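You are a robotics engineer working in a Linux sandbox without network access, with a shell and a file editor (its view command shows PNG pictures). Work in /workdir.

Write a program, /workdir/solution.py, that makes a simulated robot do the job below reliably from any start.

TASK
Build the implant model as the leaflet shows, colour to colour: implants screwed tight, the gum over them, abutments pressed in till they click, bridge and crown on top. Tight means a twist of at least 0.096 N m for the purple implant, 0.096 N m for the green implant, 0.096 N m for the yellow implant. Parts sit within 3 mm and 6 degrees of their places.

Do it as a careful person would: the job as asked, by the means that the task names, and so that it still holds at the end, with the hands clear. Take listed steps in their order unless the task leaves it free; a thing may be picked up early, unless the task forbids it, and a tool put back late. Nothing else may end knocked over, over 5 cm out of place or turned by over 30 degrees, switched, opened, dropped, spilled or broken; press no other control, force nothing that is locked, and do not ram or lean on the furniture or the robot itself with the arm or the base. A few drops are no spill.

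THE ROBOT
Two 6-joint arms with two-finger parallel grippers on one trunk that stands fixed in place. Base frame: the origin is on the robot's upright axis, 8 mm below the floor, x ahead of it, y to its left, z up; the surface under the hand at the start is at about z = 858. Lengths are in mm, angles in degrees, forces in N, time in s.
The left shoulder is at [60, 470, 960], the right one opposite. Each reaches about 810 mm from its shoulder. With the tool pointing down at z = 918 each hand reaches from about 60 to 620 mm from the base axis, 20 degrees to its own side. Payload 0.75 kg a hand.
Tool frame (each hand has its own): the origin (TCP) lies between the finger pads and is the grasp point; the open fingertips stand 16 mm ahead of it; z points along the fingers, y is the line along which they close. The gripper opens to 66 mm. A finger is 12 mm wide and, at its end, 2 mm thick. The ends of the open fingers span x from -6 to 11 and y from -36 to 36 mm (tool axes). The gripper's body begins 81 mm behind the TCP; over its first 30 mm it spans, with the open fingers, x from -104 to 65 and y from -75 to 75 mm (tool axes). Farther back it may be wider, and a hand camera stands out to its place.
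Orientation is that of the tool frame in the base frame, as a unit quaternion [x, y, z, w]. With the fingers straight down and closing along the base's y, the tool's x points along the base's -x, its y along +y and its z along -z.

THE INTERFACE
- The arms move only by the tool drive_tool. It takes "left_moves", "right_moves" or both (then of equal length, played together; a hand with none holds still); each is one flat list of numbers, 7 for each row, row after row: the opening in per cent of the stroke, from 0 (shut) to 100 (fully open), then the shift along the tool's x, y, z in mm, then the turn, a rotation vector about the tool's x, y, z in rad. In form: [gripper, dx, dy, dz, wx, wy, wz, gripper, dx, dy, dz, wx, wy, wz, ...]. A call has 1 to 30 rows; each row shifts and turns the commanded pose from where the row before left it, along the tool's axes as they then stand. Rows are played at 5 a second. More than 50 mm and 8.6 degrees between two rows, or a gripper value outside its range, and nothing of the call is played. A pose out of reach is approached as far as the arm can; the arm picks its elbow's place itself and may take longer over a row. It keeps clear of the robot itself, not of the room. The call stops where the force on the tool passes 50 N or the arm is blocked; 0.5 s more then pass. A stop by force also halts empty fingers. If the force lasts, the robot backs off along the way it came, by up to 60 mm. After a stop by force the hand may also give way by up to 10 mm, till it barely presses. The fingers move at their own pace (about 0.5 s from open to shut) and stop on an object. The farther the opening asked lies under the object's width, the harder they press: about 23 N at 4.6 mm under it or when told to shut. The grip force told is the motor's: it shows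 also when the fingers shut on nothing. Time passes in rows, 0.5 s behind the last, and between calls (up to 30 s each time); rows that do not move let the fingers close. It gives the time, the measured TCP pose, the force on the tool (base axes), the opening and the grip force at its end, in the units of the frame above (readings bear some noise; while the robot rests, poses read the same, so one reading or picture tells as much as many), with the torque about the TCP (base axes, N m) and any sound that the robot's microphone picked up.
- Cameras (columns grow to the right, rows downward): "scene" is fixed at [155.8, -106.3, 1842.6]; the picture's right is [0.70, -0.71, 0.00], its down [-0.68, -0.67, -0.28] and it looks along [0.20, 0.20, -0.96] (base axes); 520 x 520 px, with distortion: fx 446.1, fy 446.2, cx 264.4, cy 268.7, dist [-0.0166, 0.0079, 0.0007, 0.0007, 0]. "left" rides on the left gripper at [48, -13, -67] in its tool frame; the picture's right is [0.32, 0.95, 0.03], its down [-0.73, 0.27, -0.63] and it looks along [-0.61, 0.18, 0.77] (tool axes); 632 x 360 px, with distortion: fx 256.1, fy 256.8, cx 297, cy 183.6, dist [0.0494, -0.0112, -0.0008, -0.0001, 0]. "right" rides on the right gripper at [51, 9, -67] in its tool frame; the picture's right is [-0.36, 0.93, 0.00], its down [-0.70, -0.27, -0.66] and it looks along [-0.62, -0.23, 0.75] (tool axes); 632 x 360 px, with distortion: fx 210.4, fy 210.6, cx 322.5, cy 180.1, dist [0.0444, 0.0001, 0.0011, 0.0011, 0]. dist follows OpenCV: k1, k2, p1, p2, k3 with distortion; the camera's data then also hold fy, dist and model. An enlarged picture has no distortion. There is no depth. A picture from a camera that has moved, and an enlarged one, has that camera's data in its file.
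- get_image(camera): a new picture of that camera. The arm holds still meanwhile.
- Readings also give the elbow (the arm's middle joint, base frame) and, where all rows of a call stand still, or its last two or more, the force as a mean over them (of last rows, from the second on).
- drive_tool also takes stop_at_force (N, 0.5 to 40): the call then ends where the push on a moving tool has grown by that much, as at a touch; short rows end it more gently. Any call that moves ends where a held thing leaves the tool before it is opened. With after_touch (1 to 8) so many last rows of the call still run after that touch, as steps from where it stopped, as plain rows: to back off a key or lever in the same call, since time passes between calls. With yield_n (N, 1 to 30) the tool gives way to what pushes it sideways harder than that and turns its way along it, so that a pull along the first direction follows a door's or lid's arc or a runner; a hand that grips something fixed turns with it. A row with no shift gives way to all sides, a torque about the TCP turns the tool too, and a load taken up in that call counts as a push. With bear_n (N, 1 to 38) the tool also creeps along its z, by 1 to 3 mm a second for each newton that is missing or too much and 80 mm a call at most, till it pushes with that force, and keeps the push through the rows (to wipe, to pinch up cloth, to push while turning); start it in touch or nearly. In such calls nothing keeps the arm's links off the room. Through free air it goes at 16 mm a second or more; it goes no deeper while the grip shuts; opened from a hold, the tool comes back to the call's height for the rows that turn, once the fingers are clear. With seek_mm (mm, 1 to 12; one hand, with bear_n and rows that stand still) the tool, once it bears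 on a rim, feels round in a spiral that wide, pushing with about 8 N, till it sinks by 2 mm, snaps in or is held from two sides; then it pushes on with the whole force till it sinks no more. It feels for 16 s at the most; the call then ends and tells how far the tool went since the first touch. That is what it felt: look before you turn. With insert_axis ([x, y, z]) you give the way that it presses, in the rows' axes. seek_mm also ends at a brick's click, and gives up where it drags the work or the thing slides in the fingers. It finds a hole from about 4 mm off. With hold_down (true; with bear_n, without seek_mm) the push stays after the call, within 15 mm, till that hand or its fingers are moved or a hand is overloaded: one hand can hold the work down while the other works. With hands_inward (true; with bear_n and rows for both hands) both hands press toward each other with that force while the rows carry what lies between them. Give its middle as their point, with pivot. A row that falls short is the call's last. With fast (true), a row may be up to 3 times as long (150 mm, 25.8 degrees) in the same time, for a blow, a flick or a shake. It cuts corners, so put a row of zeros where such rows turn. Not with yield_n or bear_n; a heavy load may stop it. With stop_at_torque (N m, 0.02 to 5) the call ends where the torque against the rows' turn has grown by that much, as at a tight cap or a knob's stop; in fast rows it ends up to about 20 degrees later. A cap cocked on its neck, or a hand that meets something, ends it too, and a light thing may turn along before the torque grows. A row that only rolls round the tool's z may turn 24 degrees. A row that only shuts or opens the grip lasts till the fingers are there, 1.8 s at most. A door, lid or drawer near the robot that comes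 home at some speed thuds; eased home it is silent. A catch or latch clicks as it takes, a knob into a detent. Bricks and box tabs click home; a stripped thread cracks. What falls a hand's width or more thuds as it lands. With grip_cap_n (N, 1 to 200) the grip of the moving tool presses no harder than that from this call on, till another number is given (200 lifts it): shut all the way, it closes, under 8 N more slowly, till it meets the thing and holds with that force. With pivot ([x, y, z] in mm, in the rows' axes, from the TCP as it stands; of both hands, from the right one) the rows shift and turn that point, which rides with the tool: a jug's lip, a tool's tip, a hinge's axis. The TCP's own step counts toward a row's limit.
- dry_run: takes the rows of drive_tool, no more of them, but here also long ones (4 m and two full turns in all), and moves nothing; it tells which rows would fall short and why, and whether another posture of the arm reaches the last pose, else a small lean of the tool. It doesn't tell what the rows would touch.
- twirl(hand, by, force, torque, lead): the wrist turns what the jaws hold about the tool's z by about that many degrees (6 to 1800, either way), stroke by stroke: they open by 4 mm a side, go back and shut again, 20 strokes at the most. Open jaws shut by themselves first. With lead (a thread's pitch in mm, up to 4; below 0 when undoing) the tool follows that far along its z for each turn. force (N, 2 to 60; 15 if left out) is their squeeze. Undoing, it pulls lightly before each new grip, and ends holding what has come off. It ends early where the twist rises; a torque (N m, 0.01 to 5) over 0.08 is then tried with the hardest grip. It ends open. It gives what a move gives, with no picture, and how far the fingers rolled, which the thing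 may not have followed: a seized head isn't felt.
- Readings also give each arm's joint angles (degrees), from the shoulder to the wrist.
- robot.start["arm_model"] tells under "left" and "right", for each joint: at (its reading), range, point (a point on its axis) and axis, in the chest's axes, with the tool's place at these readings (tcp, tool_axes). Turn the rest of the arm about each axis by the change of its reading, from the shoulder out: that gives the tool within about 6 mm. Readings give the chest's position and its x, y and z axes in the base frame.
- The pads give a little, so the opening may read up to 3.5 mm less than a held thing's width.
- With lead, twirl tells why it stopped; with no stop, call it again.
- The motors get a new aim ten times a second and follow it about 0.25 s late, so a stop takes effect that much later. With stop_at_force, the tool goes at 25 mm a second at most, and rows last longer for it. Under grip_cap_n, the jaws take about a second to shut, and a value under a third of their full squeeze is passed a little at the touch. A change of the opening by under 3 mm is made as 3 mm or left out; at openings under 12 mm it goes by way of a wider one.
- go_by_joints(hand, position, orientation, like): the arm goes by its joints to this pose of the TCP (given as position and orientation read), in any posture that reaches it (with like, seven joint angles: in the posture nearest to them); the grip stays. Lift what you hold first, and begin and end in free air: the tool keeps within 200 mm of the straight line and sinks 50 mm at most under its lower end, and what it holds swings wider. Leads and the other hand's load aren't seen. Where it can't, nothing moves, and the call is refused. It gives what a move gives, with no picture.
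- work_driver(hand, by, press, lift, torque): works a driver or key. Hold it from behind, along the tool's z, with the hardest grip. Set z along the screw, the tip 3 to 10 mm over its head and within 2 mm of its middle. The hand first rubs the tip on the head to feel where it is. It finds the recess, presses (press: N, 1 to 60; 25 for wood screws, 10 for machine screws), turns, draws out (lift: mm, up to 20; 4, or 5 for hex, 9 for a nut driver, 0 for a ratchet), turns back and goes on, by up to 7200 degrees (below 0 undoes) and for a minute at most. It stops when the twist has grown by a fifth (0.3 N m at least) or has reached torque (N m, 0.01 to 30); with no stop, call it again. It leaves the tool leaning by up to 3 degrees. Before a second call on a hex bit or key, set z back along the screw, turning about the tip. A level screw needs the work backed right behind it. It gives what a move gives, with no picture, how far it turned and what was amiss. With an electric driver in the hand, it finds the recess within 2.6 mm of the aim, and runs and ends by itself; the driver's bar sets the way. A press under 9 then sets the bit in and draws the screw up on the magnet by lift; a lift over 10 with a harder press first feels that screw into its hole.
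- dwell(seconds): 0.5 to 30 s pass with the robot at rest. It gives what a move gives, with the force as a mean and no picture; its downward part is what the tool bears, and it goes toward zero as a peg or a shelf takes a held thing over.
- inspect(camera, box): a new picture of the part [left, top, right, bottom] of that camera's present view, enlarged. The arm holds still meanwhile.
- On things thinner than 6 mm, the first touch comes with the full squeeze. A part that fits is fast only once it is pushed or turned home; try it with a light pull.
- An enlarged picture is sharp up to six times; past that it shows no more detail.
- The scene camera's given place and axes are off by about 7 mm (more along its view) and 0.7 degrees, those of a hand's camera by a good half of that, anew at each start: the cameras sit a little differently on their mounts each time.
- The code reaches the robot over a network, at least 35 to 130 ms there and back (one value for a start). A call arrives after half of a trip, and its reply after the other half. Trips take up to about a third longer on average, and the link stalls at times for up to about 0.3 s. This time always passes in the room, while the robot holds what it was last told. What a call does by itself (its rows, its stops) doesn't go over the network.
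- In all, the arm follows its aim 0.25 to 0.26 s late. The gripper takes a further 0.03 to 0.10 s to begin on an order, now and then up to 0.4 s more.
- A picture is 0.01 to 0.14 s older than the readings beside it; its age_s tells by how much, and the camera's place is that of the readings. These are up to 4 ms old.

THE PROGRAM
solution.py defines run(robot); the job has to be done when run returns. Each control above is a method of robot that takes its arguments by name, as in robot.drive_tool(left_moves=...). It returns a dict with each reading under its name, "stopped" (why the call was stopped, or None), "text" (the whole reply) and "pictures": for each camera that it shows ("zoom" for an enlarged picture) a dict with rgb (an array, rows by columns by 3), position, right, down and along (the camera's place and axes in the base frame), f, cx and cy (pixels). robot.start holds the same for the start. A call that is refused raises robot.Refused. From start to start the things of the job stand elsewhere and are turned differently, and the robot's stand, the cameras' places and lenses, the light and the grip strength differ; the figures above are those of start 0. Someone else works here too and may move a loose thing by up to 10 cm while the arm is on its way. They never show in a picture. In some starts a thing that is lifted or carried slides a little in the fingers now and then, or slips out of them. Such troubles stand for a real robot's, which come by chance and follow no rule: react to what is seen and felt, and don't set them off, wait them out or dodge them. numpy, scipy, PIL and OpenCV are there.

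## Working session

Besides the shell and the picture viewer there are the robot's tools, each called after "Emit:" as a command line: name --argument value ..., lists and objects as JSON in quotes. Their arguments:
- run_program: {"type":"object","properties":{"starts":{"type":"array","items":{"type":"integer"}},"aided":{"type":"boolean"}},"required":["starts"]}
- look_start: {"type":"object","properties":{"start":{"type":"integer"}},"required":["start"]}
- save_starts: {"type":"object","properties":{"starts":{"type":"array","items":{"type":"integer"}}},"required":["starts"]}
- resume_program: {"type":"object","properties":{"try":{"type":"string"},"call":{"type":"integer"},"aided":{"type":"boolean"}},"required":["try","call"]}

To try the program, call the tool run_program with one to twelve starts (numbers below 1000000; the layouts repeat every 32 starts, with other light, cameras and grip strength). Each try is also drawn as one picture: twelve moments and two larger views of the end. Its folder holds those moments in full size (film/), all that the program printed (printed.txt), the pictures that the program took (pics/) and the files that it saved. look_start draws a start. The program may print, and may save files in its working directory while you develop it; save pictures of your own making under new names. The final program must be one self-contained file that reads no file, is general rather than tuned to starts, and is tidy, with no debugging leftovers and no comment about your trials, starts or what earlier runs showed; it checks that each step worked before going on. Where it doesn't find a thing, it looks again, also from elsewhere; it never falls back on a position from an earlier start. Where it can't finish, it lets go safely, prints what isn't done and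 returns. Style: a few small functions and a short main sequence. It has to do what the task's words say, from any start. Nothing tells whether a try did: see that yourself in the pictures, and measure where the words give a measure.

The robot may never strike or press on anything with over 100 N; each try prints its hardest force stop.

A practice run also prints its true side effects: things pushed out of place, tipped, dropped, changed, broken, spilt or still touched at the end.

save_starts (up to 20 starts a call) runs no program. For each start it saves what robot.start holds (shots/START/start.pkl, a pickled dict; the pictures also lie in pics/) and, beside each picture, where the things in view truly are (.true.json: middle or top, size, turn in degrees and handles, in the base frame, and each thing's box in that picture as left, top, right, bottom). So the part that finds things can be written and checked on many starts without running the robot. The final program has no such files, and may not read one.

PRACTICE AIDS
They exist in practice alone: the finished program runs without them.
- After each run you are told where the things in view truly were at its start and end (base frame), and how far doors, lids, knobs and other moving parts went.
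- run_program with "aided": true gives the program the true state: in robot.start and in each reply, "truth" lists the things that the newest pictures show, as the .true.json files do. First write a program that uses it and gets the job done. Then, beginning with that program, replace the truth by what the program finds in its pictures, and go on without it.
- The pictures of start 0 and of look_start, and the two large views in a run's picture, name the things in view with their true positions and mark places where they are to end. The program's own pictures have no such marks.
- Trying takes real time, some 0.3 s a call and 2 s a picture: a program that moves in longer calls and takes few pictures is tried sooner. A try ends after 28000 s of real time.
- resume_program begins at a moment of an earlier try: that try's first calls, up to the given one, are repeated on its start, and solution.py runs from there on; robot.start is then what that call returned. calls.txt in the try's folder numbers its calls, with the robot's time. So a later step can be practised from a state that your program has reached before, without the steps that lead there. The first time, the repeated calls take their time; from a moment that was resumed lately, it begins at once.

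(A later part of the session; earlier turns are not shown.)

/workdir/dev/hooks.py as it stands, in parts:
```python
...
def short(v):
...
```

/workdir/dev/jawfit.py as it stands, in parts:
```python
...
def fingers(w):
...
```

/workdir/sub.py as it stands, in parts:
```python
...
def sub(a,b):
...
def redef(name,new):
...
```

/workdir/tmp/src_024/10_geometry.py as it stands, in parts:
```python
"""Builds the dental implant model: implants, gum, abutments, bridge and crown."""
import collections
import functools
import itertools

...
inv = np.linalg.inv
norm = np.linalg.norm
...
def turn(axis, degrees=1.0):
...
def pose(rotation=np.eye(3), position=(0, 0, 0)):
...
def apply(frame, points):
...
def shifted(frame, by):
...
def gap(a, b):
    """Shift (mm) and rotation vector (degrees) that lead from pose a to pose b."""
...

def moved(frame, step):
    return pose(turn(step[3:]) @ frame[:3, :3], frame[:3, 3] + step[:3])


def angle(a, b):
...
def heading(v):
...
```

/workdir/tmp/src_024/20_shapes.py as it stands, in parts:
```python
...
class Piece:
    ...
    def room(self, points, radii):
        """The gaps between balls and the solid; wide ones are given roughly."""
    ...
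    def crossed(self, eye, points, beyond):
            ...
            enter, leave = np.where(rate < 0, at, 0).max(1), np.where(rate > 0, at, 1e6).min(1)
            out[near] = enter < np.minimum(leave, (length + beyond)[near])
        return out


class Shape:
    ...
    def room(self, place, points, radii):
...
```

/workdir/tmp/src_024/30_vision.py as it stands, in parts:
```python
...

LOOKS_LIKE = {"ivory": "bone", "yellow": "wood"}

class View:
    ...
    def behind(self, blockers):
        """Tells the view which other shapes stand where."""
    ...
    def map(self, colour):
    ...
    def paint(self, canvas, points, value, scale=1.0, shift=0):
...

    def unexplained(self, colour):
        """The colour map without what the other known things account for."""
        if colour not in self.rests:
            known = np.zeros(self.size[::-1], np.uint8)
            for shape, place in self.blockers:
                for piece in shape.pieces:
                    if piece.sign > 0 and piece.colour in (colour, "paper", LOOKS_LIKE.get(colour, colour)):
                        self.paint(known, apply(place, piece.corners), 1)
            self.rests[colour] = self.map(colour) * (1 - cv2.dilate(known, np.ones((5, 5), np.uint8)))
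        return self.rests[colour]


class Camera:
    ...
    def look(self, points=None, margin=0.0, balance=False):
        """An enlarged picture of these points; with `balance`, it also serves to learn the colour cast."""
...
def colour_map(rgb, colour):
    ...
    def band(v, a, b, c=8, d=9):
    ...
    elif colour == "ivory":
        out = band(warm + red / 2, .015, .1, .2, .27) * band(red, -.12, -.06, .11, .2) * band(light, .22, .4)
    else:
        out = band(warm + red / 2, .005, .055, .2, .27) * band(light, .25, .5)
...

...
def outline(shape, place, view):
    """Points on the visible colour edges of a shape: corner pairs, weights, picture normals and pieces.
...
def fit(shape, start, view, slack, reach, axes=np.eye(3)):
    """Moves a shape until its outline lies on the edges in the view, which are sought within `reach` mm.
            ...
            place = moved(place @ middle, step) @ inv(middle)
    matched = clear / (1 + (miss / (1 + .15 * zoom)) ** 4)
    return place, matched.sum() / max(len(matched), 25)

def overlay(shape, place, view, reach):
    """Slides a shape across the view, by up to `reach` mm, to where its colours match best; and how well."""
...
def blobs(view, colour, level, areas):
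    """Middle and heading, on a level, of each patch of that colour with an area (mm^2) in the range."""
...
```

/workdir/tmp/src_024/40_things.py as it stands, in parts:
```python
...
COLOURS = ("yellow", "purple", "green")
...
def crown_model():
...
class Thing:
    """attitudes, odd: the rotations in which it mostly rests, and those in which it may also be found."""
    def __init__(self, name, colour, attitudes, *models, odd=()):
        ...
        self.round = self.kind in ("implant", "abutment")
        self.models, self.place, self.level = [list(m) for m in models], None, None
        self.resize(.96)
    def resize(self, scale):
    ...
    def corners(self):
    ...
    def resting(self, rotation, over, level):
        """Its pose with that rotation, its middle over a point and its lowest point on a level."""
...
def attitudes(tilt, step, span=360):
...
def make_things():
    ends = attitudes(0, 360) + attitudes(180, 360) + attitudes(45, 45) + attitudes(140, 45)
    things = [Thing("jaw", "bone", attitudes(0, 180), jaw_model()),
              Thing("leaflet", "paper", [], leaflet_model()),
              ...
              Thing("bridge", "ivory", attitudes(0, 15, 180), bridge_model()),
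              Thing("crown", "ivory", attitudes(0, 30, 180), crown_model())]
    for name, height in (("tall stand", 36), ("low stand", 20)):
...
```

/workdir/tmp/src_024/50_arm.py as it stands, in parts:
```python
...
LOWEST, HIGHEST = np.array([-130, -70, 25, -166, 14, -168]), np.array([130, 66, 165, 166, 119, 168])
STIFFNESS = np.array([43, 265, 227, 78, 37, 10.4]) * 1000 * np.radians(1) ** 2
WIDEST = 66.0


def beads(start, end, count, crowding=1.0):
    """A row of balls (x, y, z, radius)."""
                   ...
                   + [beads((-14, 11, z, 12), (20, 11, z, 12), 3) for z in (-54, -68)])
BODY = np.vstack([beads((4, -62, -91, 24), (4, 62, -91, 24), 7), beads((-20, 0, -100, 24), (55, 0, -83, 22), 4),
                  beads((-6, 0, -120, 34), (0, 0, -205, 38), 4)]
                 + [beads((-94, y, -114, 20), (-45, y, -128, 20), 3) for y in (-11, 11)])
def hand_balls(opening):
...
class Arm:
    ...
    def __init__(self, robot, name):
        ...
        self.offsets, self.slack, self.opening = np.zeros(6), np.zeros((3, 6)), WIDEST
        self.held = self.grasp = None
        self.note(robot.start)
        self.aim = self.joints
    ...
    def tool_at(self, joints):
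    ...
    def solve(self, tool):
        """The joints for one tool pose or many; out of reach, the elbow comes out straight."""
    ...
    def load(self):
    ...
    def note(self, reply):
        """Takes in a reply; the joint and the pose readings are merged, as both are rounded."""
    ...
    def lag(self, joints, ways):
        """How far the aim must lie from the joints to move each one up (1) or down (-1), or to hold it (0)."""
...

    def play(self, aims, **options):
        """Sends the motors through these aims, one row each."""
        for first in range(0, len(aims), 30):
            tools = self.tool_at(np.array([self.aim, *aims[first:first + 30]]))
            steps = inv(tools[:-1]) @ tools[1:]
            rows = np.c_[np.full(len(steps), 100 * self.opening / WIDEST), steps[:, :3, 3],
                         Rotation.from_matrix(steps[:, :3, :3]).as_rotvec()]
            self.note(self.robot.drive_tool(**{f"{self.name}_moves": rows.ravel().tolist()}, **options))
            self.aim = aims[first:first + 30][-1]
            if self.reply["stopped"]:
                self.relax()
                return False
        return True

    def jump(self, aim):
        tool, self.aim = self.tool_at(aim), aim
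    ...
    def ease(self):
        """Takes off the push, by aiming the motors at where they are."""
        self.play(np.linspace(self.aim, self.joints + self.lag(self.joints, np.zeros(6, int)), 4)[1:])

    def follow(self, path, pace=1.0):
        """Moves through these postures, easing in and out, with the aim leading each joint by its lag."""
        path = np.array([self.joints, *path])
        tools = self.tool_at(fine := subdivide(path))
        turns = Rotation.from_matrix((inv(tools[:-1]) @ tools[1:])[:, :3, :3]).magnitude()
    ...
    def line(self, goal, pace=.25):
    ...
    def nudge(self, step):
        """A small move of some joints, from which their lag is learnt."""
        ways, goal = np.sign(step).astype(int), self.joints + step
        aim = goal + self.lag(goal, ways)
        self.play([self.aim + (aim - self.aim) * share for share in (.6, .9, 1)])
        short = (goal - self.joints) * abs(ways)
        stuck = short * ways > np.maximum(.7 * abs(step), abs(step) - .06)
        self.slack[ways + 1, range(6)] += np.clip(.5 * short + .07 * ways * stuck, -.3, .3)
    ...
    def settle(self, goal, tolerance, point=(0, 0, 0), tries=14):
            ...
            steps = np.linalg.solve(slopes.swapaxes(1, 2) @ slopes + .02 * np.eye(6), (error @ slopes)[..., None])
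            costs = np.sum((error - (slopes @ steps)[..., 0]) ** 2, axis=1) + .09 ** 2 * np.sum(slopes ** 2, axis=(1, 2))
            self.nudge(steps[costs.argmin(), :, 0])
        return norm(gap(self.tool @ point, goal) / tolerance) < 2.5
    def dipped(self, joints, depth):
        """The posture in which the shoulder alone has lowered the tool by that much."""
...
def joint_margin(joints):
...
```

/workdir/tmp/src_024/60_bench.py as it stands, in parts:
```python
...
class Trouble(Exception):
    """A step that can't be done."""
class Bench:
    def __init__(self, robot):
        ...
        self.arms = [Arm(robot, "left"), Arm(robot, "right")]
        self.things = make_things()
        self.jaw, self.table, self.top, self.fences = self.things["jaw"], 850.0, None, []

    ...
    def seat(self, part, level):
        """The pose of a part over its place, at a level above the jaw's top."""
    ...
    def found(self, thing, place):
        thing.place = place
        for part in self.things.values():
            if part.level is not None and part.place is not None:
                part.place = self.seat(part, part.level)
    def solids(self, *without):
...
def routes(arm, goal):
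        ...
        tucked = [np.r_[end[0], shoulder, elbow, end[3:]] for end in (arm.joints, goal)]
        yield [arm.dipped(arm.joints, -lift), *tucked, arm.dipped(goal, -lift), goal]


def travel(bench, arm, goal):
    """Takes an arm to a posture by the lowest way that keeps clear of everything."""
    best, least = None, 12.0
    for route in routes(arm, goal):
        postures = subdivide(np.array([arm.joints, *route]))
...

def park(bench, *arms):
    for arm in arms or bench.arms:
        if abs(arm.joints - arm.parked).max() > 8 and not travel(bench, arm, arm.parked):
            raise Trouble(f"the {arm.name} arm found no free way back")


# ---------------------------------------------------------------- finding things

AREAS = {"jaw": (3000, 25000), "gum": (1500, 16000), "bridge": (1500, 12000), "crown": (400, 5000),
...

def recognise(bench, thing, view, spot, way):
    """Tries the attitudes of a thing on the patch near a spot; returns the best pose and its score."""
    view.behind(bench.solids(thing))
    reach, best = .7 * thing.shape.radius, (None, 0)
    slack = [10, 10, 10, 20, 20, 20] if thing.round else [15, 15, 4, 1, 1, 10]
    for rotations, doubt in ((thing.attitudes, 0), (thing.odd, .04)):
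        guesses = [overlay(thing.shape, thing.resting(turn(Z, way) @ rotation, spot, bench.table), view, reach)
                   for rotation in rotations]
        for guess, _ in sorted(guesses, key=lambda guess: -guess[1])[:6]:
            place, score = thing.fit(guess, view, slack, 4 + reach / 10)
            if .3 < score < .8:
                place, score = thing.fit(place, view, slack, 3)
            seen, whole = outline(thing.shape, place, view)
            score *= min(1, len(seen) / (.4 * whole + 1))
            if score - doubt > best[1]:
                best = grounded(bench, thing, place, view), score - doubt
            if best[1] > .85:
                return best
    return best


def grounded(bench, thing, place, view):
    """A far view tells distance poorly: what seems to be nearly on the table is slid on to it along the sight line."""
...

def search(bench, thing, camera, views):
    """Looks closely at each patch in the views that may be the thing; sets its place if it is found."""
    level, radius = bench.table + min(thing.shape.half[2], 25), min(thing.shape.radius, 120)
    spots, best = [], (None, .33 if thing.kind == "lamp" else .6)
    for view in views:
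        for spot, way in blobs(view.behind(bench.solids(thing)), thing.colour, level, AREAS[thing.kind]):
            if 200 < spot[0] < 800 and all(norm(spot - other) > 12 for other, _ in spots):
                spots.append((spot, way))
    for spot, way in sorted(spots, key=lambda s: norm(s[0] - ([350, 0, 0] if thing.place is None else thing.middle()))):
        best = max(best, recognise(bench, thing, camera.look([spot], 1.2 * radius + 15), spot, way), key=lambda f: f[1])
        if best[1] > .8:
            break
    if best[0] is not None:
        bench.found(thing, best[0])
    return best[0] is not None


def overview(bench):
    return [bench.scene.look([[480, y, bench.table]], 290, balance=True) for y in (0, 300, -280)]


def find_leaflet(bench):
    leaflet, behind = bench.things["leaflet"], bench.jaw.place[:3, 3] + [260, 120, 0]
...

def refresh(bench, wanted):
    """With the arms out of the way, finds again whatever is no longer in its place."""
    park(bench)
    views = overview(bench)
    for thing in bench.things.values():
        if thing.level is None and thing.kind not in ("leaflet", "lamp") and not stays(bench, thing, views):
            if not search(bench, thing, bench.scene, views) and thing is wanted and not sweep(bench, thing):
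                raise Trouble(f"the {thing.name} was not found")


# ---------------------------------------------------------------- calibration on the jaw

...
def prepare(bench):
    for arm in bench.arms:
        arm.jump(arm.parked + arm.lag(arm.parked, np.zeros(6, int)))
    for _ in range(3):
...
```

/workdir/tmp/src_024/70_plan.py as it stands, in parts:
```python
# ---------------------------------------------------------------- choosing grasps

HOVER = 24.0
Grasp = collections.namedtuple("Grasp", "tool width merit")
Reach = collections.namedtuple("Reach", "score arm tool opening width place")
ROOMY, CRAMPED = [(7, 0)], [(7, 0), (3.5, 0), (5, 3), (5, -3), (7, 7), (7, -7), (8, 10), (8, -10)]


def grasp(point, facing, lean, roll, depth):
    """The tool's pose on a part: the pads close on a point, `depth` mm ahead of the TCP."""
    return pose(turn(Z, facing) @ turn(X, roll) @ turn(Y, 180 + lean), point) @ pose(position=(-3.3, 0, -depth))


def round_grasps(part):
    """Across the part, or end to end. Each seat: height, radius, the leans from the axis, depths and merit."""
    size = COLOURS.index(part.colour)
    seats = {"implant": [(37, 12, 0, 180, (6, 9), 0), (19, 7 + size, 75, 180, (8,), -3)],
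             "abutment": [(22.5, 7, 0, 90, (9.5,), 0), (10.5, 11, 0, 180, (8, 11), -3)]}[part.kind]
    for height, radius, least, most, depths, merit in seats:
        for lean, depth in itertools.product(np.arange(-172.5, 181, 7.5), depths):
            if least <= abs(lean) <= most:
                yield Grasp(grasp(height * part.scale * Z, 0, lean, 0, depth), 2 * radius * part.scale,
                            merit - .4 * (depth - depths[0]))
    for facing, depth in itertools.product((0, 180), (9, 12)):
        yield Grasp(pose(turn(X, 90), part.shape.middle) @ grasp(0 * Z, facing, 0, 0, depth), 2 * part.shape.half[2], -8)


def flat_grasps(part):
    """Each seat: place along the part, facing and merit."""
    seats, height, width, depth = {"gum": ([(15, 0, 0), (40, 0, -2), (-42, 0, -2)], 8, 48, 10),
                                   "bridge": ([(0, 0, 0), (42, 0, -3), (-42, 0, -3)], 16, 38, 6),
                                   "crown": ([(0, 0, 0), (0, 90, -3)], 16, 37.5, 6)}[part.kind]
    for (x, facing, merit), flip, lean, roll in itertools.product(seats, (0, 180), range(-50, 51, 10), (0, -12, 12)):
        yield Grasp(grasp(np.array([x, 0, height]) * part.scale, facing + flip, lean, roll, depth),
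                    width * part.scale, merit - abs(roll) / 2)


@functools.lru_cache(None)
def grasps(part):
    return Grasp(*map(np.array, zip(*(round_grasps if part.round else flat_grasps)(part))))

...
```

```bash
cd /workdir && python - <<'EOF'
from sub import *
sub("import collections\n","import collections\nimport contextlib\n")
redef('backed','')
sub("out[near] = enter < np.minimum(leave, (length + beyond)[near])","out[near] = (0 < enter) & (enter < np.minimum(leave, (length + beyond)[near]))")
sub('LOOKS_LIKE = {"ivory": "bone", "yellow": "wood"}','LOOKS_LIKE = {("ivory", "bone"): 1, ("yellow", "wood"): .6}')
redef('unexplained','''    def unexplained(self, colour):
        """The colour map without what the other known things account for."""
        if colour not in self.rests:
            known = np.zeros(self.size[::-1], np.float32)
            pieces = [(1 if p.colour in (colour, "paper") else LOOKS_LIKE.get((colour, p.colour), 0), p, place)
                      for shape, place in self.blockers for p in shape.pieces if p.sign > 0]
            for likeness, piece, place in sorted(pieces, key=lambda p: p[0]):
                if likeness:
                    self.paint(known, apply(place, piece.corners), likeness)
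            self.rests[colour] = self.map(colour) * (self.map(colour) > cv2.dilate(known, np.ones((5, 5))))
        return self.rests[colour]
''')
sub('''        out = band(warm + red / 2, .015, .1, .2, .27) * band(red, -.12, -.06, .11, .2) * band(light, .22, .4)
''','''        glare = .1 * band(light, 1.08, 1.14) * (g > 235)
        out = band(np.maximum(warm + red / 2, glare), .015, .1, .2, .27) * band(red, -.12, -.06, .11, .2)
        out *= band(light, .22, .4)
''')
sub('''    matched = clear / (1 + (miss / (1 + .15 * zoom)) ** 4)
''','''    leeway = .5 if shape.pieces[0].colour == "ivory" else .15
    matched = clear / (1 + (miss / (1 + leeway * zoom)) ** 4)
''')
# arms
sub("""BODY = np.vstack([beads((4, -62, -91, 24), (4, 62, -91, 24), 7), beads((-20, 0, -100, 24), (55, 0, -83, 22), 4),
                  beads((-6, 0, -120, 34), (0, 0, -205, 38), 4)]""","""BODY = np.vstack([beads((4, -62, -91, 24), (4, 62, -91, 24), 7), beads((-20, 0, -100, 24), (30, 0, -88, 22), 3),
                  beads((60, -16, -83, 20), (60, 16, -83, 20), 3), beads((-6, 0, -120, 34), (0, 0, -205, 38), 4)]""")
redef('play','''    def play(self, aims, **options):
        """Sends the motors through these aims, one row each; tells whether they got through."""
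        for first in range(0, len(aims), 30):
            tools = self.tool_at(np.array([self.aim, *aims[first:first + 30]]))
            steps = inv(tools[:-1]) @ tools[1:]
            rows = np.c_[np.full(len(steps), 100 * self.opening / WIDEST), steps[:, :3, 3],
                         Rotation.from_matrix(steps[:, :3, :3]).as_rotvec()]
            self.note(self.robot.drive_tool(**{f"{self.name}_moves": rows.ravel().tolist()}, **options))
            self.aim = aims[first:first + 30][-1]
            self.clicks += sum(self.reply["text"].count(sound) * worth for sound, worth in SOUNDS.items())
            if self.reply["stopped"]:
                self.jump(self.joints)
                return False
        return True
''')
redef('jump','''    def jump(self, joints):
        """Aims the motors at a posture outright, whatever their aim was."""
        aim, self.aim = joints + self.lag(joints, np.zeros(6, int)), self.joints - self.offsets
        tool = self.tool_at(aim)
        with contextlib.suppress(self.robot.Refused):
            self.note(self.robot.go_by_joints(hand=self.name, position=tool[:3, 3].tolist(),
                                              orientation=Rotation.from_matrix(tool[:3, :3]).as_quat().tolist(),
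                                              like=np.insert(aim * self.signs, 2, 0).tolist()))
            self.aim = aim
''')
redef('relax','')
sub("np.zeros(6, int)), 4)[1:])","np.zeros(6, int)), 7)[1:])")
sub("WIDEST = 66.0\n",'WIDEST = 66.0\nSOUNDS = {"snap": 1, "click": 1, "pop": -1}\n')
sub("        self.held = self.grasp = None\n","        self.held, self.grasp, self.clicks = None, None, 0\n")
sub("""        path = np.array([self.joints, *path])
""","""        path = np.array([self.joints, *np.clip(path, LOWEST - 4, HIGHEST + 4)])
""")
redef('line','''    def shift(self, by, pace=.3):
        """Moves the tool along a straight line."""
        return self.follow(self.solve(shifted(self.tool, np.linspace(0, by, 5)[1:])), pace)
''')
sub("""        ways, goal = np.sign(step).astype(int), self.joints + step
        aim =""","""        ways, goal = np.sign(step).astype(int), self.joints + step
        if abs(step).max() > 2.5 or joint_margin(goal) < -4:
            self.follow([goal], .3)
            return
        aim =""")
sub("""            costs = np.sum((error - (slopes @ steps)[..., 0]) ** 2, axis=1) + .09 ** 2 * np.sum(slopes ** 2, axis=(1, 2))
            self.nudge(steps[costs.argmin(), :, 0])""","""            rest, jerks = norm(error - (slopes @ steps)[..., 0], axis=1), .09 * norm(slopes, axis=(1, 2))
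            self.nudge(steps[np.hypot(rest, jerks).argmin(), :, 0])""")
sub("        arm.jump(arm.parked + arm.lag(arm.parked, np.zeros(6, int)))","        arm.jump(arm.parked)")
# ways
sub("""        yield [arm.dipped(arm.joints, -lift), *tucked, arm.dipped(goal, -lift), goal]
""","""        yield [arm.dipped(arm.joints, -lift), *tucked, arm.dipped(goal, -lift), goal]
    random = np.random.default_rng(0)
    for spread in np.linspace(5, 30, 150):
        first, last = arm.dipped(arm.joints, -random.uniform(0, 80)), arm.dipped(goal, -random.uniform(0, 80))
        between = np.linspace(first, last, 5)[1:-1:2] + random.normal(0, spread, (2, 6))
        yield [first, *np.clip(between, LOWEST, HIGHEST), last, goal]
""")
redef('park','''def park(bench, *arms):
    for arm in arms or bench.arms:
        if abs(arm.joints - arm.parked).max() > 8:
            if not any(travel(bench, arm, arm.parked) for _ in range(3)):
                raise Trouble(f"the {arm.name} arm found no free way back")
            arm.jump(arm.parked)
''')
# recognising
redef('recognise','''def recognise(bench, thing, view, spot, way):
    """Tries the attitudes of a thing on the patch near a spot; returns the best pose and its score."""
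    view.behind(bench.solids(thing))
    reach, best = .7 * thing.shape.radius, (None, 0)
    slack = [10, 10, 10, 20, 20, 20] if thing.round else [15, 15, 4, 1, 1, 10]
    rounds = (thing.attitudes, False, 0), (thing.odd, False, .04), (thing.odd and thing.attitudes + thing.odd, True, .08)
    for rotations, on_top, doubt in rounds:
        guesses = [thing.resting(turn(Z, way) @ rotation, spot, bench.table) for rotation in rotations]
        guesses = [overlay(thing.shape, grounded(bench, thing, guess, view, on_top), view, reach) for guess in guesses]
        for guess, _ in sorted(guesses, key=lambda guess: -guess[1])[:6]:
            place, score = thing.fit(grounded(bench, thing, guess, view, on_top), view, slack, 4 + reach / 10)
            if .3 < score < .8:
                place, score = thing.fit(place, view, slack, 3)
            seen, whole = outline(thing.shape, place, view)
            score *= min(1, len(seen) / (.4 * whole + 1))
            if score - doubt > best[1]:
                far = norm(place[:3, 3] - view.eye) > 400
                best = grounded(bench, thing, place, view, on_top) if far else place, score - doubt
            if best[1] > .85:
                return best
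    return best
''')
redef('grounded','''def grounded(bench, thing, place, view, on_top):
    """Slides a pose along the sight line to the table, or as far above it as keeps it out of the other things.

    With on_top, it ends in front of them all."""
    core = apply(place, {"implant": 37, "abutment": 16}.get(thing.kind, 8) * thing.scale * Z)
    lifts = np.arange(0, 120 if thing.odd else 1, 1.5) + bench.table - apply(place, thing.shape.corners)[:, 2].min()
    steps = np.outer(lifts, (core - view.eye) / min(core[2] - view.eye[2], -1))
    free = np.ones(len(steps), bool)
    for other in bench.things.values():
        if other.kind in ("jaw", "stand") and other.place is not None:
            free &= other.shape.room(other.place, core + steps, np.full(len(steps), 5.0)) > 0
    return shifted(place, steps[np.argmax(np.minimum.accumulate(free[::-1])[::-1] if on_top else free)])
''')
redef('refresh','''def refresh(bench, wanted):
    """With the arms out of the way, finds again whatever is no longer in its place."""
    park(bench)
    views = overview(bench)
    for thing in bench.things.values():
        if thing.level is not None or thing.kind in ("leaflet", "lamp"):
            continue
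        seen = stays(bench, thing, views) or search(bench, thing, bench.scene, views)
        if not seen and (thing is wanted or thing.place is None) and not sweep(bench, thing) and thing is wanted:
            raise Trouble(f"the {thing.name} was not found")
''')
EOF
python build.py; grep -n "pop\|heard" runs/02*/out.txt | grep -v snap | cut -c1-150 | head; python - <<'EOF'
import pickle
print(pickle.load(open('/workdir/shots/3/start.pkl','rb'))['text'][:1500])
EOF
```

```text
runs/024_start6/out.txt:225:   <797 drive_tool>  heard: pop, pop
clock: 0.0
left_position: [269.4, 108.6, 1080.5]
left_orientation: [0.0, 1.0, 0.007, -0.002]
left_contact_force: [0.2, 1.0, -0.5]
left_moment: [0.01, 0.04, -0.01]
left_gripper_width: 66.0
left_grip_force: 0.0
left_joint angles: [60.0, 12.6, 0.0, 69.7, -0.1, 98.6, 59.9]
left_elbow: [121.9, 362.9, 1239.8]
right_position: [268.2, -110.5, 1117.4]
right_orientation: [-0.001, 1.0, -0.006, -0.004]
right_contact_force: [-0.3, -0.9, -0.2]
right_moment: [-0.01, -0.03, 0.03]
right_gripper_width: 66.0
right_grip_force: 0.1
right_joint angles: [59.9, 13.8, 0.0, 60.7, 0.0, 106.3, 59.8]
right_elbow: [125.0, -358.0, 1237.0]
chest position: [0.0, 0.0, 959.9]
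chest axes: [[1.0, 0.0, 0.0], [0.0, 1.0, 0.0], [0.0, 0.0, 1.0]]
```

```bash
cd /workdir && python - <<'EOF'
from sub import *
redef('search','''def search(bench, thing, camera, views):
    """Looks closely at each patch in the views that may be the thing; sets its place if it is found."""
    level, radius = bench.table + min(thing.shape.half[2], 25), min(thing.shape.radius, 120)
    rivals = [t for t in bench.things.values() if t.round and t.colour == thing.colour and t.level is None]
    spots, best = [], (None, .33 if thing.kind == "lamp" else .6)
    for view in views:
        for spot, way in blobs(view.behind(bench.solids(thing)), thing.colour, level, AREAS[thing.kind]):
            if 180 < spot[0] < 850 and all(norm(spot - other) > 12 for other, _ in spots):
                spots.append((spot, way))
    last_seen = [350, 0, 0] if thing.place is None else thing.middle()
    for spot, way in sorted(spots, key=lambda s: norm(s[0] - last_seen)):
        view = camera.look([spot], 1.2 * radius + 15)
        found = recognise(bench, thing, view, spot, way)
        others = (recognise(bench, rival, view, spot, way)[1] for rival in rivals if rival is not thing)
        if found[1] > best[1] and (found[1] > .8 or found[1] > max(others, default=0)):
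            best = found
        if best[1] > .8:
            break
    if best[0] is not None:
        bench.found(thing, best[0])
    return best[0] is not None
''')
sub("""        thing.place = place
        for part in self.things.values():""","""        thing.place = place
        self.homes.setdefault(thing, place)
        for part in self.things.values():""")
sub("        self.things = make_things()\n","        self.things, self.homes = make_things(), {}\n")
sub("self.models, self.place, self.level = [list(m) for m in models], None, None","self.models, self.place, self.level, self.missed = [list(m) for m in models], None, None, []")
sub("""              Thing("crown", "ivory", attitudes(0, 30, 180), crown_model())]""","""              Thing("crown", "ivory", attitudes(0, 30, 180), crown_model(), odd=sides + attitudes(90, 30))]""")
sub("""    things = [Thing("jaw",""","""    sides = [yaw @ turn(X, roll) for yaw in attitudes(0, 15) for roll in (90, 180)]
    things = [Thing("jaw",""")
open('src/70_plan.py','w').write('''# ---------------------------------------------------------------- choosing grasps

HOVER = 24.0
Grasp = collections.namedtuple("Grasp", "tool width merit")
Reach = collections.namedtuple("Reach", "score arm tool opening width place")
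SNUG, ROOMY, CRAMPED = [(4, 0)], [(7, 0)], [(7, 0), (3.5, 0), (6, 3), (6, -3)]


def grasp(point, facing, lean, roll, depth):
    """The tool's pose on a part: the pads close on a point, `depth` mm ahead of the TCP."""
    return pose(turn(Z, facing) @ turn(X, roll) @ turn(Y, 180 + lean), point) @ pose(position=(-3.3, 0, -depth))


def round_grasps(part):
    """Across the part, best with its lower end towards the camera, or end to end.

    Each seat: height, radius, the leans from the axis, depths and merit."""
    shank = 7 + COLOURS.index(part.colour)
    seats, blind = {"implant": ([(37, 12, 0, 180, (6, 9), 0), (19, shank, 75, 180, (8, 11), -3),
                                 (9, shank, 60, 180, (10,), -5)], 1),
                    "abutment": ([(22.5, 7, 0, 180, (9.5, 11), 0), (10.5, 11, 0, 180, (8, 11), -3)], 5)}[part.kind]
    for height, radius, least, most, depths, merit in seats:
        for lean, depth in itertools.product(np.arange(-172.5, 181, 7.5), depths):
            if least <= abs(lean) <= most:
                yield Grasp(grasp(height * part.scale * Z, 0, lean, 0, depth), 2 * radius * part.scale,
                            merit - .6 * (depth - depths[0]) - blind * (lean < 15))
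    for facing, depth in itertools.product((0, 180), (9, 12)):
        tool = pose(turn(X, 90), part.shape.middle) @ grasp(0 * Z, facing, 0, 0, depth)
        yield Grasp(tool, 2 * part.shape.half[2], -8)


def flat_grasps(part):
    """Each seat: place along the part, facing and merit."""
    seats, height, width, depth = {"gum": ([(15, 0, 0), (40, 0, -2), (-42, 0, -2)], 8, 48, 10),
                                   "bridge": ([(0, 0, 0), (42, 0, -4), (-42, 0, -4)], 16, 38, 6),
                                   "crown": ([(0, 0, 0), (0, 90, -3)], 16, 37.5, 6)}[part.kind]
    leans = range(-170, 181, 10) if part.kind == "crown" else range(-50, 51, 10)
    for (x, facing, merit), flip, lean, roll in itertools.product(seats, (0, 180), leans, (0, -12, 12)):
        yield Grasp(grasp(np.array([x, 0, height]) * part.scale, facing + flip, lean, roll, depth),
                    width * part.scale, merit - abs(roll) / 2 - (min(abs(lean), 60) / 40) ** 2)


def stand_grasps(stand):
    half = stand.shape.half
    for face, x, flip, lean in itertools.product(range(4), (0, -40, 40), (0, 180), (0, -20, 20, -40, 40)):
        width, height = half[[2, 1] if face % 2 else [1, 2]]
        tool = pose(turn(X, 90 * face), stand.shape.middle) @ grasp([x, 0, height - 7], flip, lean, 0, 8)
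        yield Grasp(tool, 2 * width, -abs(x) / 20)


@functools.lru_cache(None)
def grasps(thing):
    kind = round_grasps if thing.round else stand_grasps if thing.kind == "stand" else flat_grasps
    return Grasp(*map(np.array, zip(*kind(thing))))


def twins(part, place):
    """The poses in which the part looks just the same."""
    if part.round:
        place = pose(turn(Z, heading(place[:, 2])) @ turn(Y, angle(place[:3, 2], Z)), place[:3, 3])
    return place @ pose(turn(Z, np.arange(0, 360, 15 if part.round else 180 if part.colour == "ivory" else 360)))


def raised(tools, height):
    """Tool poses drawn up in the plane of the fingers."""
    up = Z - tools[..., :3, 1] * tools[..., 2:3, 1]
    return pose(tools[..., :3, :3], tools[..., :3, 3] + height * up / norm(up, axis=-1, keepdims=True))


def straddles(part, place, tools, opening):
    """Whether the open fingers pass by the part itself on their way down to these poses."""
    tips = hand_balls(opening)[hand_balls(opening)[:, 2] > -15]
    tools = np.array([raised(tools, height) for height in (0, 5, 10, 16)])
    points = tips[:, :3] @ tools[..., :3, :3].swapaxes(-1, -2) + tools[..., None, :3, 3]
    gaps = part.shape.room(place, points.reshape(-1, 3), np.resize(tips[:, 3], points.size // 3))
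    return gaps.reshape(points.shape[:3]).min(axis=(0, 2)) > 1.5


def rate(bench, arm, part, place, tools, opening):
    """Scores tool poses at a part by their room, reach and lean; those that can't be had get minus infinity."""
    postures = np.array([arm.solve(raised(tools, height)) for height in (0, 9, HOVER)])
    margins, scores = joint_margin(postures).min(0), np.full(len(tools), -np.inf)
    some = np.flatnonzero(margins > 0)
    some = some[straddles(part, place, tools[some], opening)]
    if len(some):
        room = bench.room(arm, postures[:, some].reshape(-1, 6), opening, [part])
        gaps, floor = np.reshape(room, (2, 3, -1)).min(1)
        floor += np.clip(bench.table - apply(place, part.shape.corners)[:, 2].min(), 0, 4)
        lean = np.degrees(np.arccos(-tools[some, 2, 2].clip(-1)))
        score = 4 * np.log(gaps.clip(.1, 8) / 8) + floor.clip(None, 0) + (margins[some].clip(0, 10) - 10) / 4
        score -= (lean / 50) ** 2 + 6 * abs(tools[some, 2, 1]) + 3 * sum(apart(tools[some], t) < 20 for t in part.missed)
        scores[some] = np.where((gaps > 1.2) & (floor > -1.5), score, -np.inf)
    return scores


def reaches(bench, arm, part, place, spreads, only=None, roll=.6):
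    """For each grasp of the part at that place, the best way for the arm to have it, if there is one.

    spreads: the gaps that the open fingers may leave on each side, with a sideways shift."""
    holds, found = grasps(part), {}
    which = np.arange(len(holds.tool)) if only is None else np.array(list(only), int)
    tools = (twins(part, place)[:, None] @ holds.tool[which]).reshape(-1, 4, 4)
    which = np.resize(which, len(tools))
    keep = (tools[:, 2, 2] < -.05) & (abs(tools[:, 2, 1]) < roll)
    for (side, shift), width in itertools.product(spreads, set(holds.width[which[keep]])):
        some, opening = keep & (holds.width[which] == width), min(width + 2 * side, WIDEST)
        poses = tools[some] @ pose(position=shift * Y)
        scores = rate(bench, arm, part, place, poses, opening) - abs(shift) / 2 - abs(side - spreads[0][0]) / 2
        for k, tool, score in zip(which[some], poses, scores + holds.merit[which[some]]):
            if score > (found[k].score if k in found else -np.inf):
                found[k] = Reach(score, arm, tool, opening, width, place)
    return found


def carry_to(bench, arm, place, spreads):
    """The way to have the held part at a place without changing the grasp, if there is one."""
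    like = apart(twins(arm.held, arm.held.place)[:, None] @ grasps(arm.held).tool, arm.tool).min(0).argmin()
    return reaches(bench, arm, arm.held, place, spreads, [like], .3).get(like)


def best_pair(takes, puts):
    """The best (score, take, put) that share a grasp; a take near the arm's posture is preferred."""
    pairs = [(takes[k].score + puts[k].score + 3 * (apart(takes[k].arm.tool, raised(takes[k].tool, HOVER)) < 12),
              takes[k], puts[k]) for k in takes.keys() & puts.keys()]
    return max(pairs, key=lambda pair: pair[0], default=(-np.inf, None, None))


def clearance(thing, place, solids):
    points = np.linspace(thing.shape.corners[::5], np.roll(thing.shape.corners[::5], 7, axis=0), 9).reshape(-1, 3)
    return min(shape.room(at, apply(place, points), np.zeros(len(points))).min() for shape, at in solids)


def free_places(bench, part):
    """Resting poses on the table, clear of everything, in random order."""
    random, solids = np.random.default_rng(0), bench.solids(part, *bench.arms)
    spots = bench.jaw.place[:3, 3] + random.uniform([-100, -330, 15], [170, 400, 15], (900, 3))
    sizes = np.full(len(spots), part.shape.half[1] + 12)
    gaps = np.min([shape.room(place, spots, sizes) for shape, place in solids], axis=0)
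    spots = spots[(gaps > 15) & (bench.top.room(spots, 0 * sizes) < -25)]
    spots = spots[np.argsort(norm(spots - bench.jaw.place[:3, 3], axis=1) * random.uniform(.2, 1, len(spots)))]
    rests = [turn(X, 90), turn(Y, 90)] if part.kind == "crown" and part.place[2, 2] < -.7 else part.attitudes[:1] * 3
    for spot, rest in itertools.product(spots, rests):
        place = part.resting(turn(Z, random.uniform(0, 360)) @ rest, spot, bench.table)
        if clearance(part, place, solids) > 14:
            yield place


def plan_move(bench, part, goal, direct=True):
    """A take and a put: straight to the goal, or else to a place on the table from which the goal can be reached."""
    takes = {arm: reaches(bench, arm, part, part.place, CRAMPED) for arm in bench.arms}
    puts = {arm: reaches(bench, arm, part, goal, SNUG, roll=.1) for arm in bench.arms}
    best = max((best_pair(takes[arm], puts[arm] if direct else {}) for arm in bench.arms), key=lambda pair: pair[0])
    for count, place in enumerate(itertools.islice(free_places(bench, part), 400)):
        if best[0] > -8 - count / 20 or not any(takes.values()):
            break
        there = {arm: reaches(bench, arm, part, place, ROOMY, {*takes[arm], *puts[arm]}, .24) for arm in bench.arms}
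        onward = max(-50 - abs(place[1, 3]) / 20, *(best_pair(there[arm], puts[arm])[0] for arm in bench.arms))
        for arm in bench.arms:
            score, take, put = best_pair(takes[arm], there[arm])
            best = max(best, (score / 2 + onward - 3, take, put), key=lambda pair: pair[0])
    return best[1:]


def plan_aside(bench, thing, part):
    """A take and a put that move a thing a little away from a part, staying near where it first was."""
    solids, home, places = bench.solids(thing, part, *bench.arms), bench.homes[thing], []
    for way, far, spin in itertools.product(range(0, 360, 30), (15, 25, 35), (0, -12, 12)):
        place = moved(thing.place, np.r_[turn(Z, way)[:, 0] * far, 0, 0, spin])
        middle, turned = apply(place, thing.shape.middle), 90 - abs(90 - angle(place[:3, 0], home[:3, 0]))
        strays = thing.kind == "stand" and (norm(middle - apply(home, thing.shape.middle)) > 37 or turned > 15)
        if not strays and bench.top.room(middle[None], np.zeros(1)) < -5:
            gain = clearance(part, part.place, [(thing.shape, place)])
            places.append((gain + 3 * min(clearance(thing, place, solids), 5) - far / 10 - abs(spin) / 6, place))
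    takes = {arm: reaches(bench, arm, thing, thing.place, CRAMPED) for arm in bench.arms}
    pairs = [(worth, best_pair(takes[arm], reaches(bench, arm, thing, place, SNUG, takes[arm])))
             for worth, place in sorted(places, key=lambda p: -p[0])[:15] for arm in bench.arms]
    return max(pairs, key=lambda p: p[0] + p[1][0] / 2, default=(0, [None] * 3))[1][1:]


''')
sub('''def moved(frame''','''def apart(a, b):
    """How unlike poses are: millimetres and degrees count about the same."""
    return norm((a - b)[..., :3, :] * [40, 40, 40, 1], axis=(-2, -1))


def moved(frame''')
EOF
python build.py; cd dev; python - <<'EOF'
from off import *
print(short(inv(grasp(22*Z,0,60,0,9))))
for run,n,name in (('024_start4',275,'purple implant'),('024_start5',302,'purple implant'),('024_start9',83,'yellow implant'),('024_start9',102,'yellow implant'),('024_start11',484,'yellow abutment'),('024_start11',502,'yellow abutment')):
    b=load(run,n);p=b.things[name];goal=b.seat(p,max(SEATED[p.kind],-14));b.homes={t:t.place for t in b.things.values()}
    S=lambda v:v and '<%.1f %s %s t%.0f o%.0f w%.0f>'%(v.score,v.arm.name,v.tool[:3,3].round(),180-angle(v.tool[:3,2],Z),v.opening,v.width)
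    t=time.time();r=plan_move(b,p,goal);print(run,*map(S,r),round(time.time()-t,1))
    s=b.things['tall stand'];t=time.time();r=plan_aside(b,s,p);print('    ',*map(S,r),r[1] and gap(s.place,r[1].place),round(time.time()-t,1))
    if r[1]: s.place=r[1].place;print('    ',*map(S,plan_move(b,p,goal)))
EOF
```

```text
[-15.8   0.   20. ] t120.0/0 h180.0
024_start4 <-9.0 left [527. 177. 874.] t9 o57 w43> <-9.0 left [524. 374. 874.] t9 o57 w43> 3.0
     <-0.0 left [432. 196. 889.] t0 o61 w47> <-0.0 left [410. 208. 889.] t0 o55 w47> [-21.7  12.5   0.    0.    0.    0. ] 0.3
     <-0.8 left [531. 191. 872.] t13 o38 w24> <-1.8 left [400.  50. 930.] t68 o32 w24>
024_start5 None None 1.1
     <-0.0 left [409. 125. 890.] t0 o59 w45> <-0.0 left [409. 150. 890.] t0 o53 w45> [ 0. 25.  0.  0.  0.  0.] 0.3
     <-4.7 left [387.  80. 874.] t14 o34 w22> <-2.1 left [440. -11. 930.] t68 o30 w22>
024_start9 <-5.8 left [375.  87. 864.] t19 o27 w13> <-6.0 left [541. 248. 864.] t18 o27 w13> 2.6
     <-0.0 left [485.  95. 884.] t0 o60 w46> <-0.0 left [497. 102. 884.] t0 o54 w46> [ 13.    7.5   0.   -0.   -0.  -12. ] 0.2
     <-2.0 left [403.  77. 868.] t11 o30 w23> <-1.8 left [440.   0. 924.] t68 o31 w23>
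024_start9 <-9.8 left [410.  99. 869.] t19 o56 w42> <-9.2 left [538. 233. 870.] t11 o56 w42> 2.8
     <-1.4 left [492. 106. 884.] t0 o60 w46> <-0.5 left [507. 106. 884.] t0 o54 w46> [ 15.   0.   0.   0.  -0. -12.] 0.2
     <-4.8 left [424.  94. 870.] t18 o37 w23> <-3.6 left [438.   2. 925.] t68 o31 w23>
024_start11 <-9.1 right [ 535. -308.  870.] t13 o25 w13> <-0.1 right [ 491. -356.  870.] t13 o27 w13> 3.1
     <-0.2 left [451.  27. 896.] t20 o47 w33> <-0.2 left [466.  27. 896.] t20 o41 w33> [15.  0.  0.  0.  0.  0.] 0.2
     <-9.1 right [ 535. -308.  870.] t13 o25 w13> <-0.1 right [ 331. -132.  870.] t13 o27 w13>
024_start11 <-1.1 right [ 539. -425.  867.] t35 o27 w13> <-3.0 right [421. -72. 931.] t67 o21 w13> 1.7
     <-0.2 left [451.  27. 896.] t20 o47 w33> <-0.2 left [466.  27. 896.] t20 o41 w33> [15.  0.  0.  0.  0.  0.] 0.2
     <-1.1 right [ 539. -425.  867.] t35 o27 w13> <-3.0 right [421. -72. 931.] t67 o21 w13>
```

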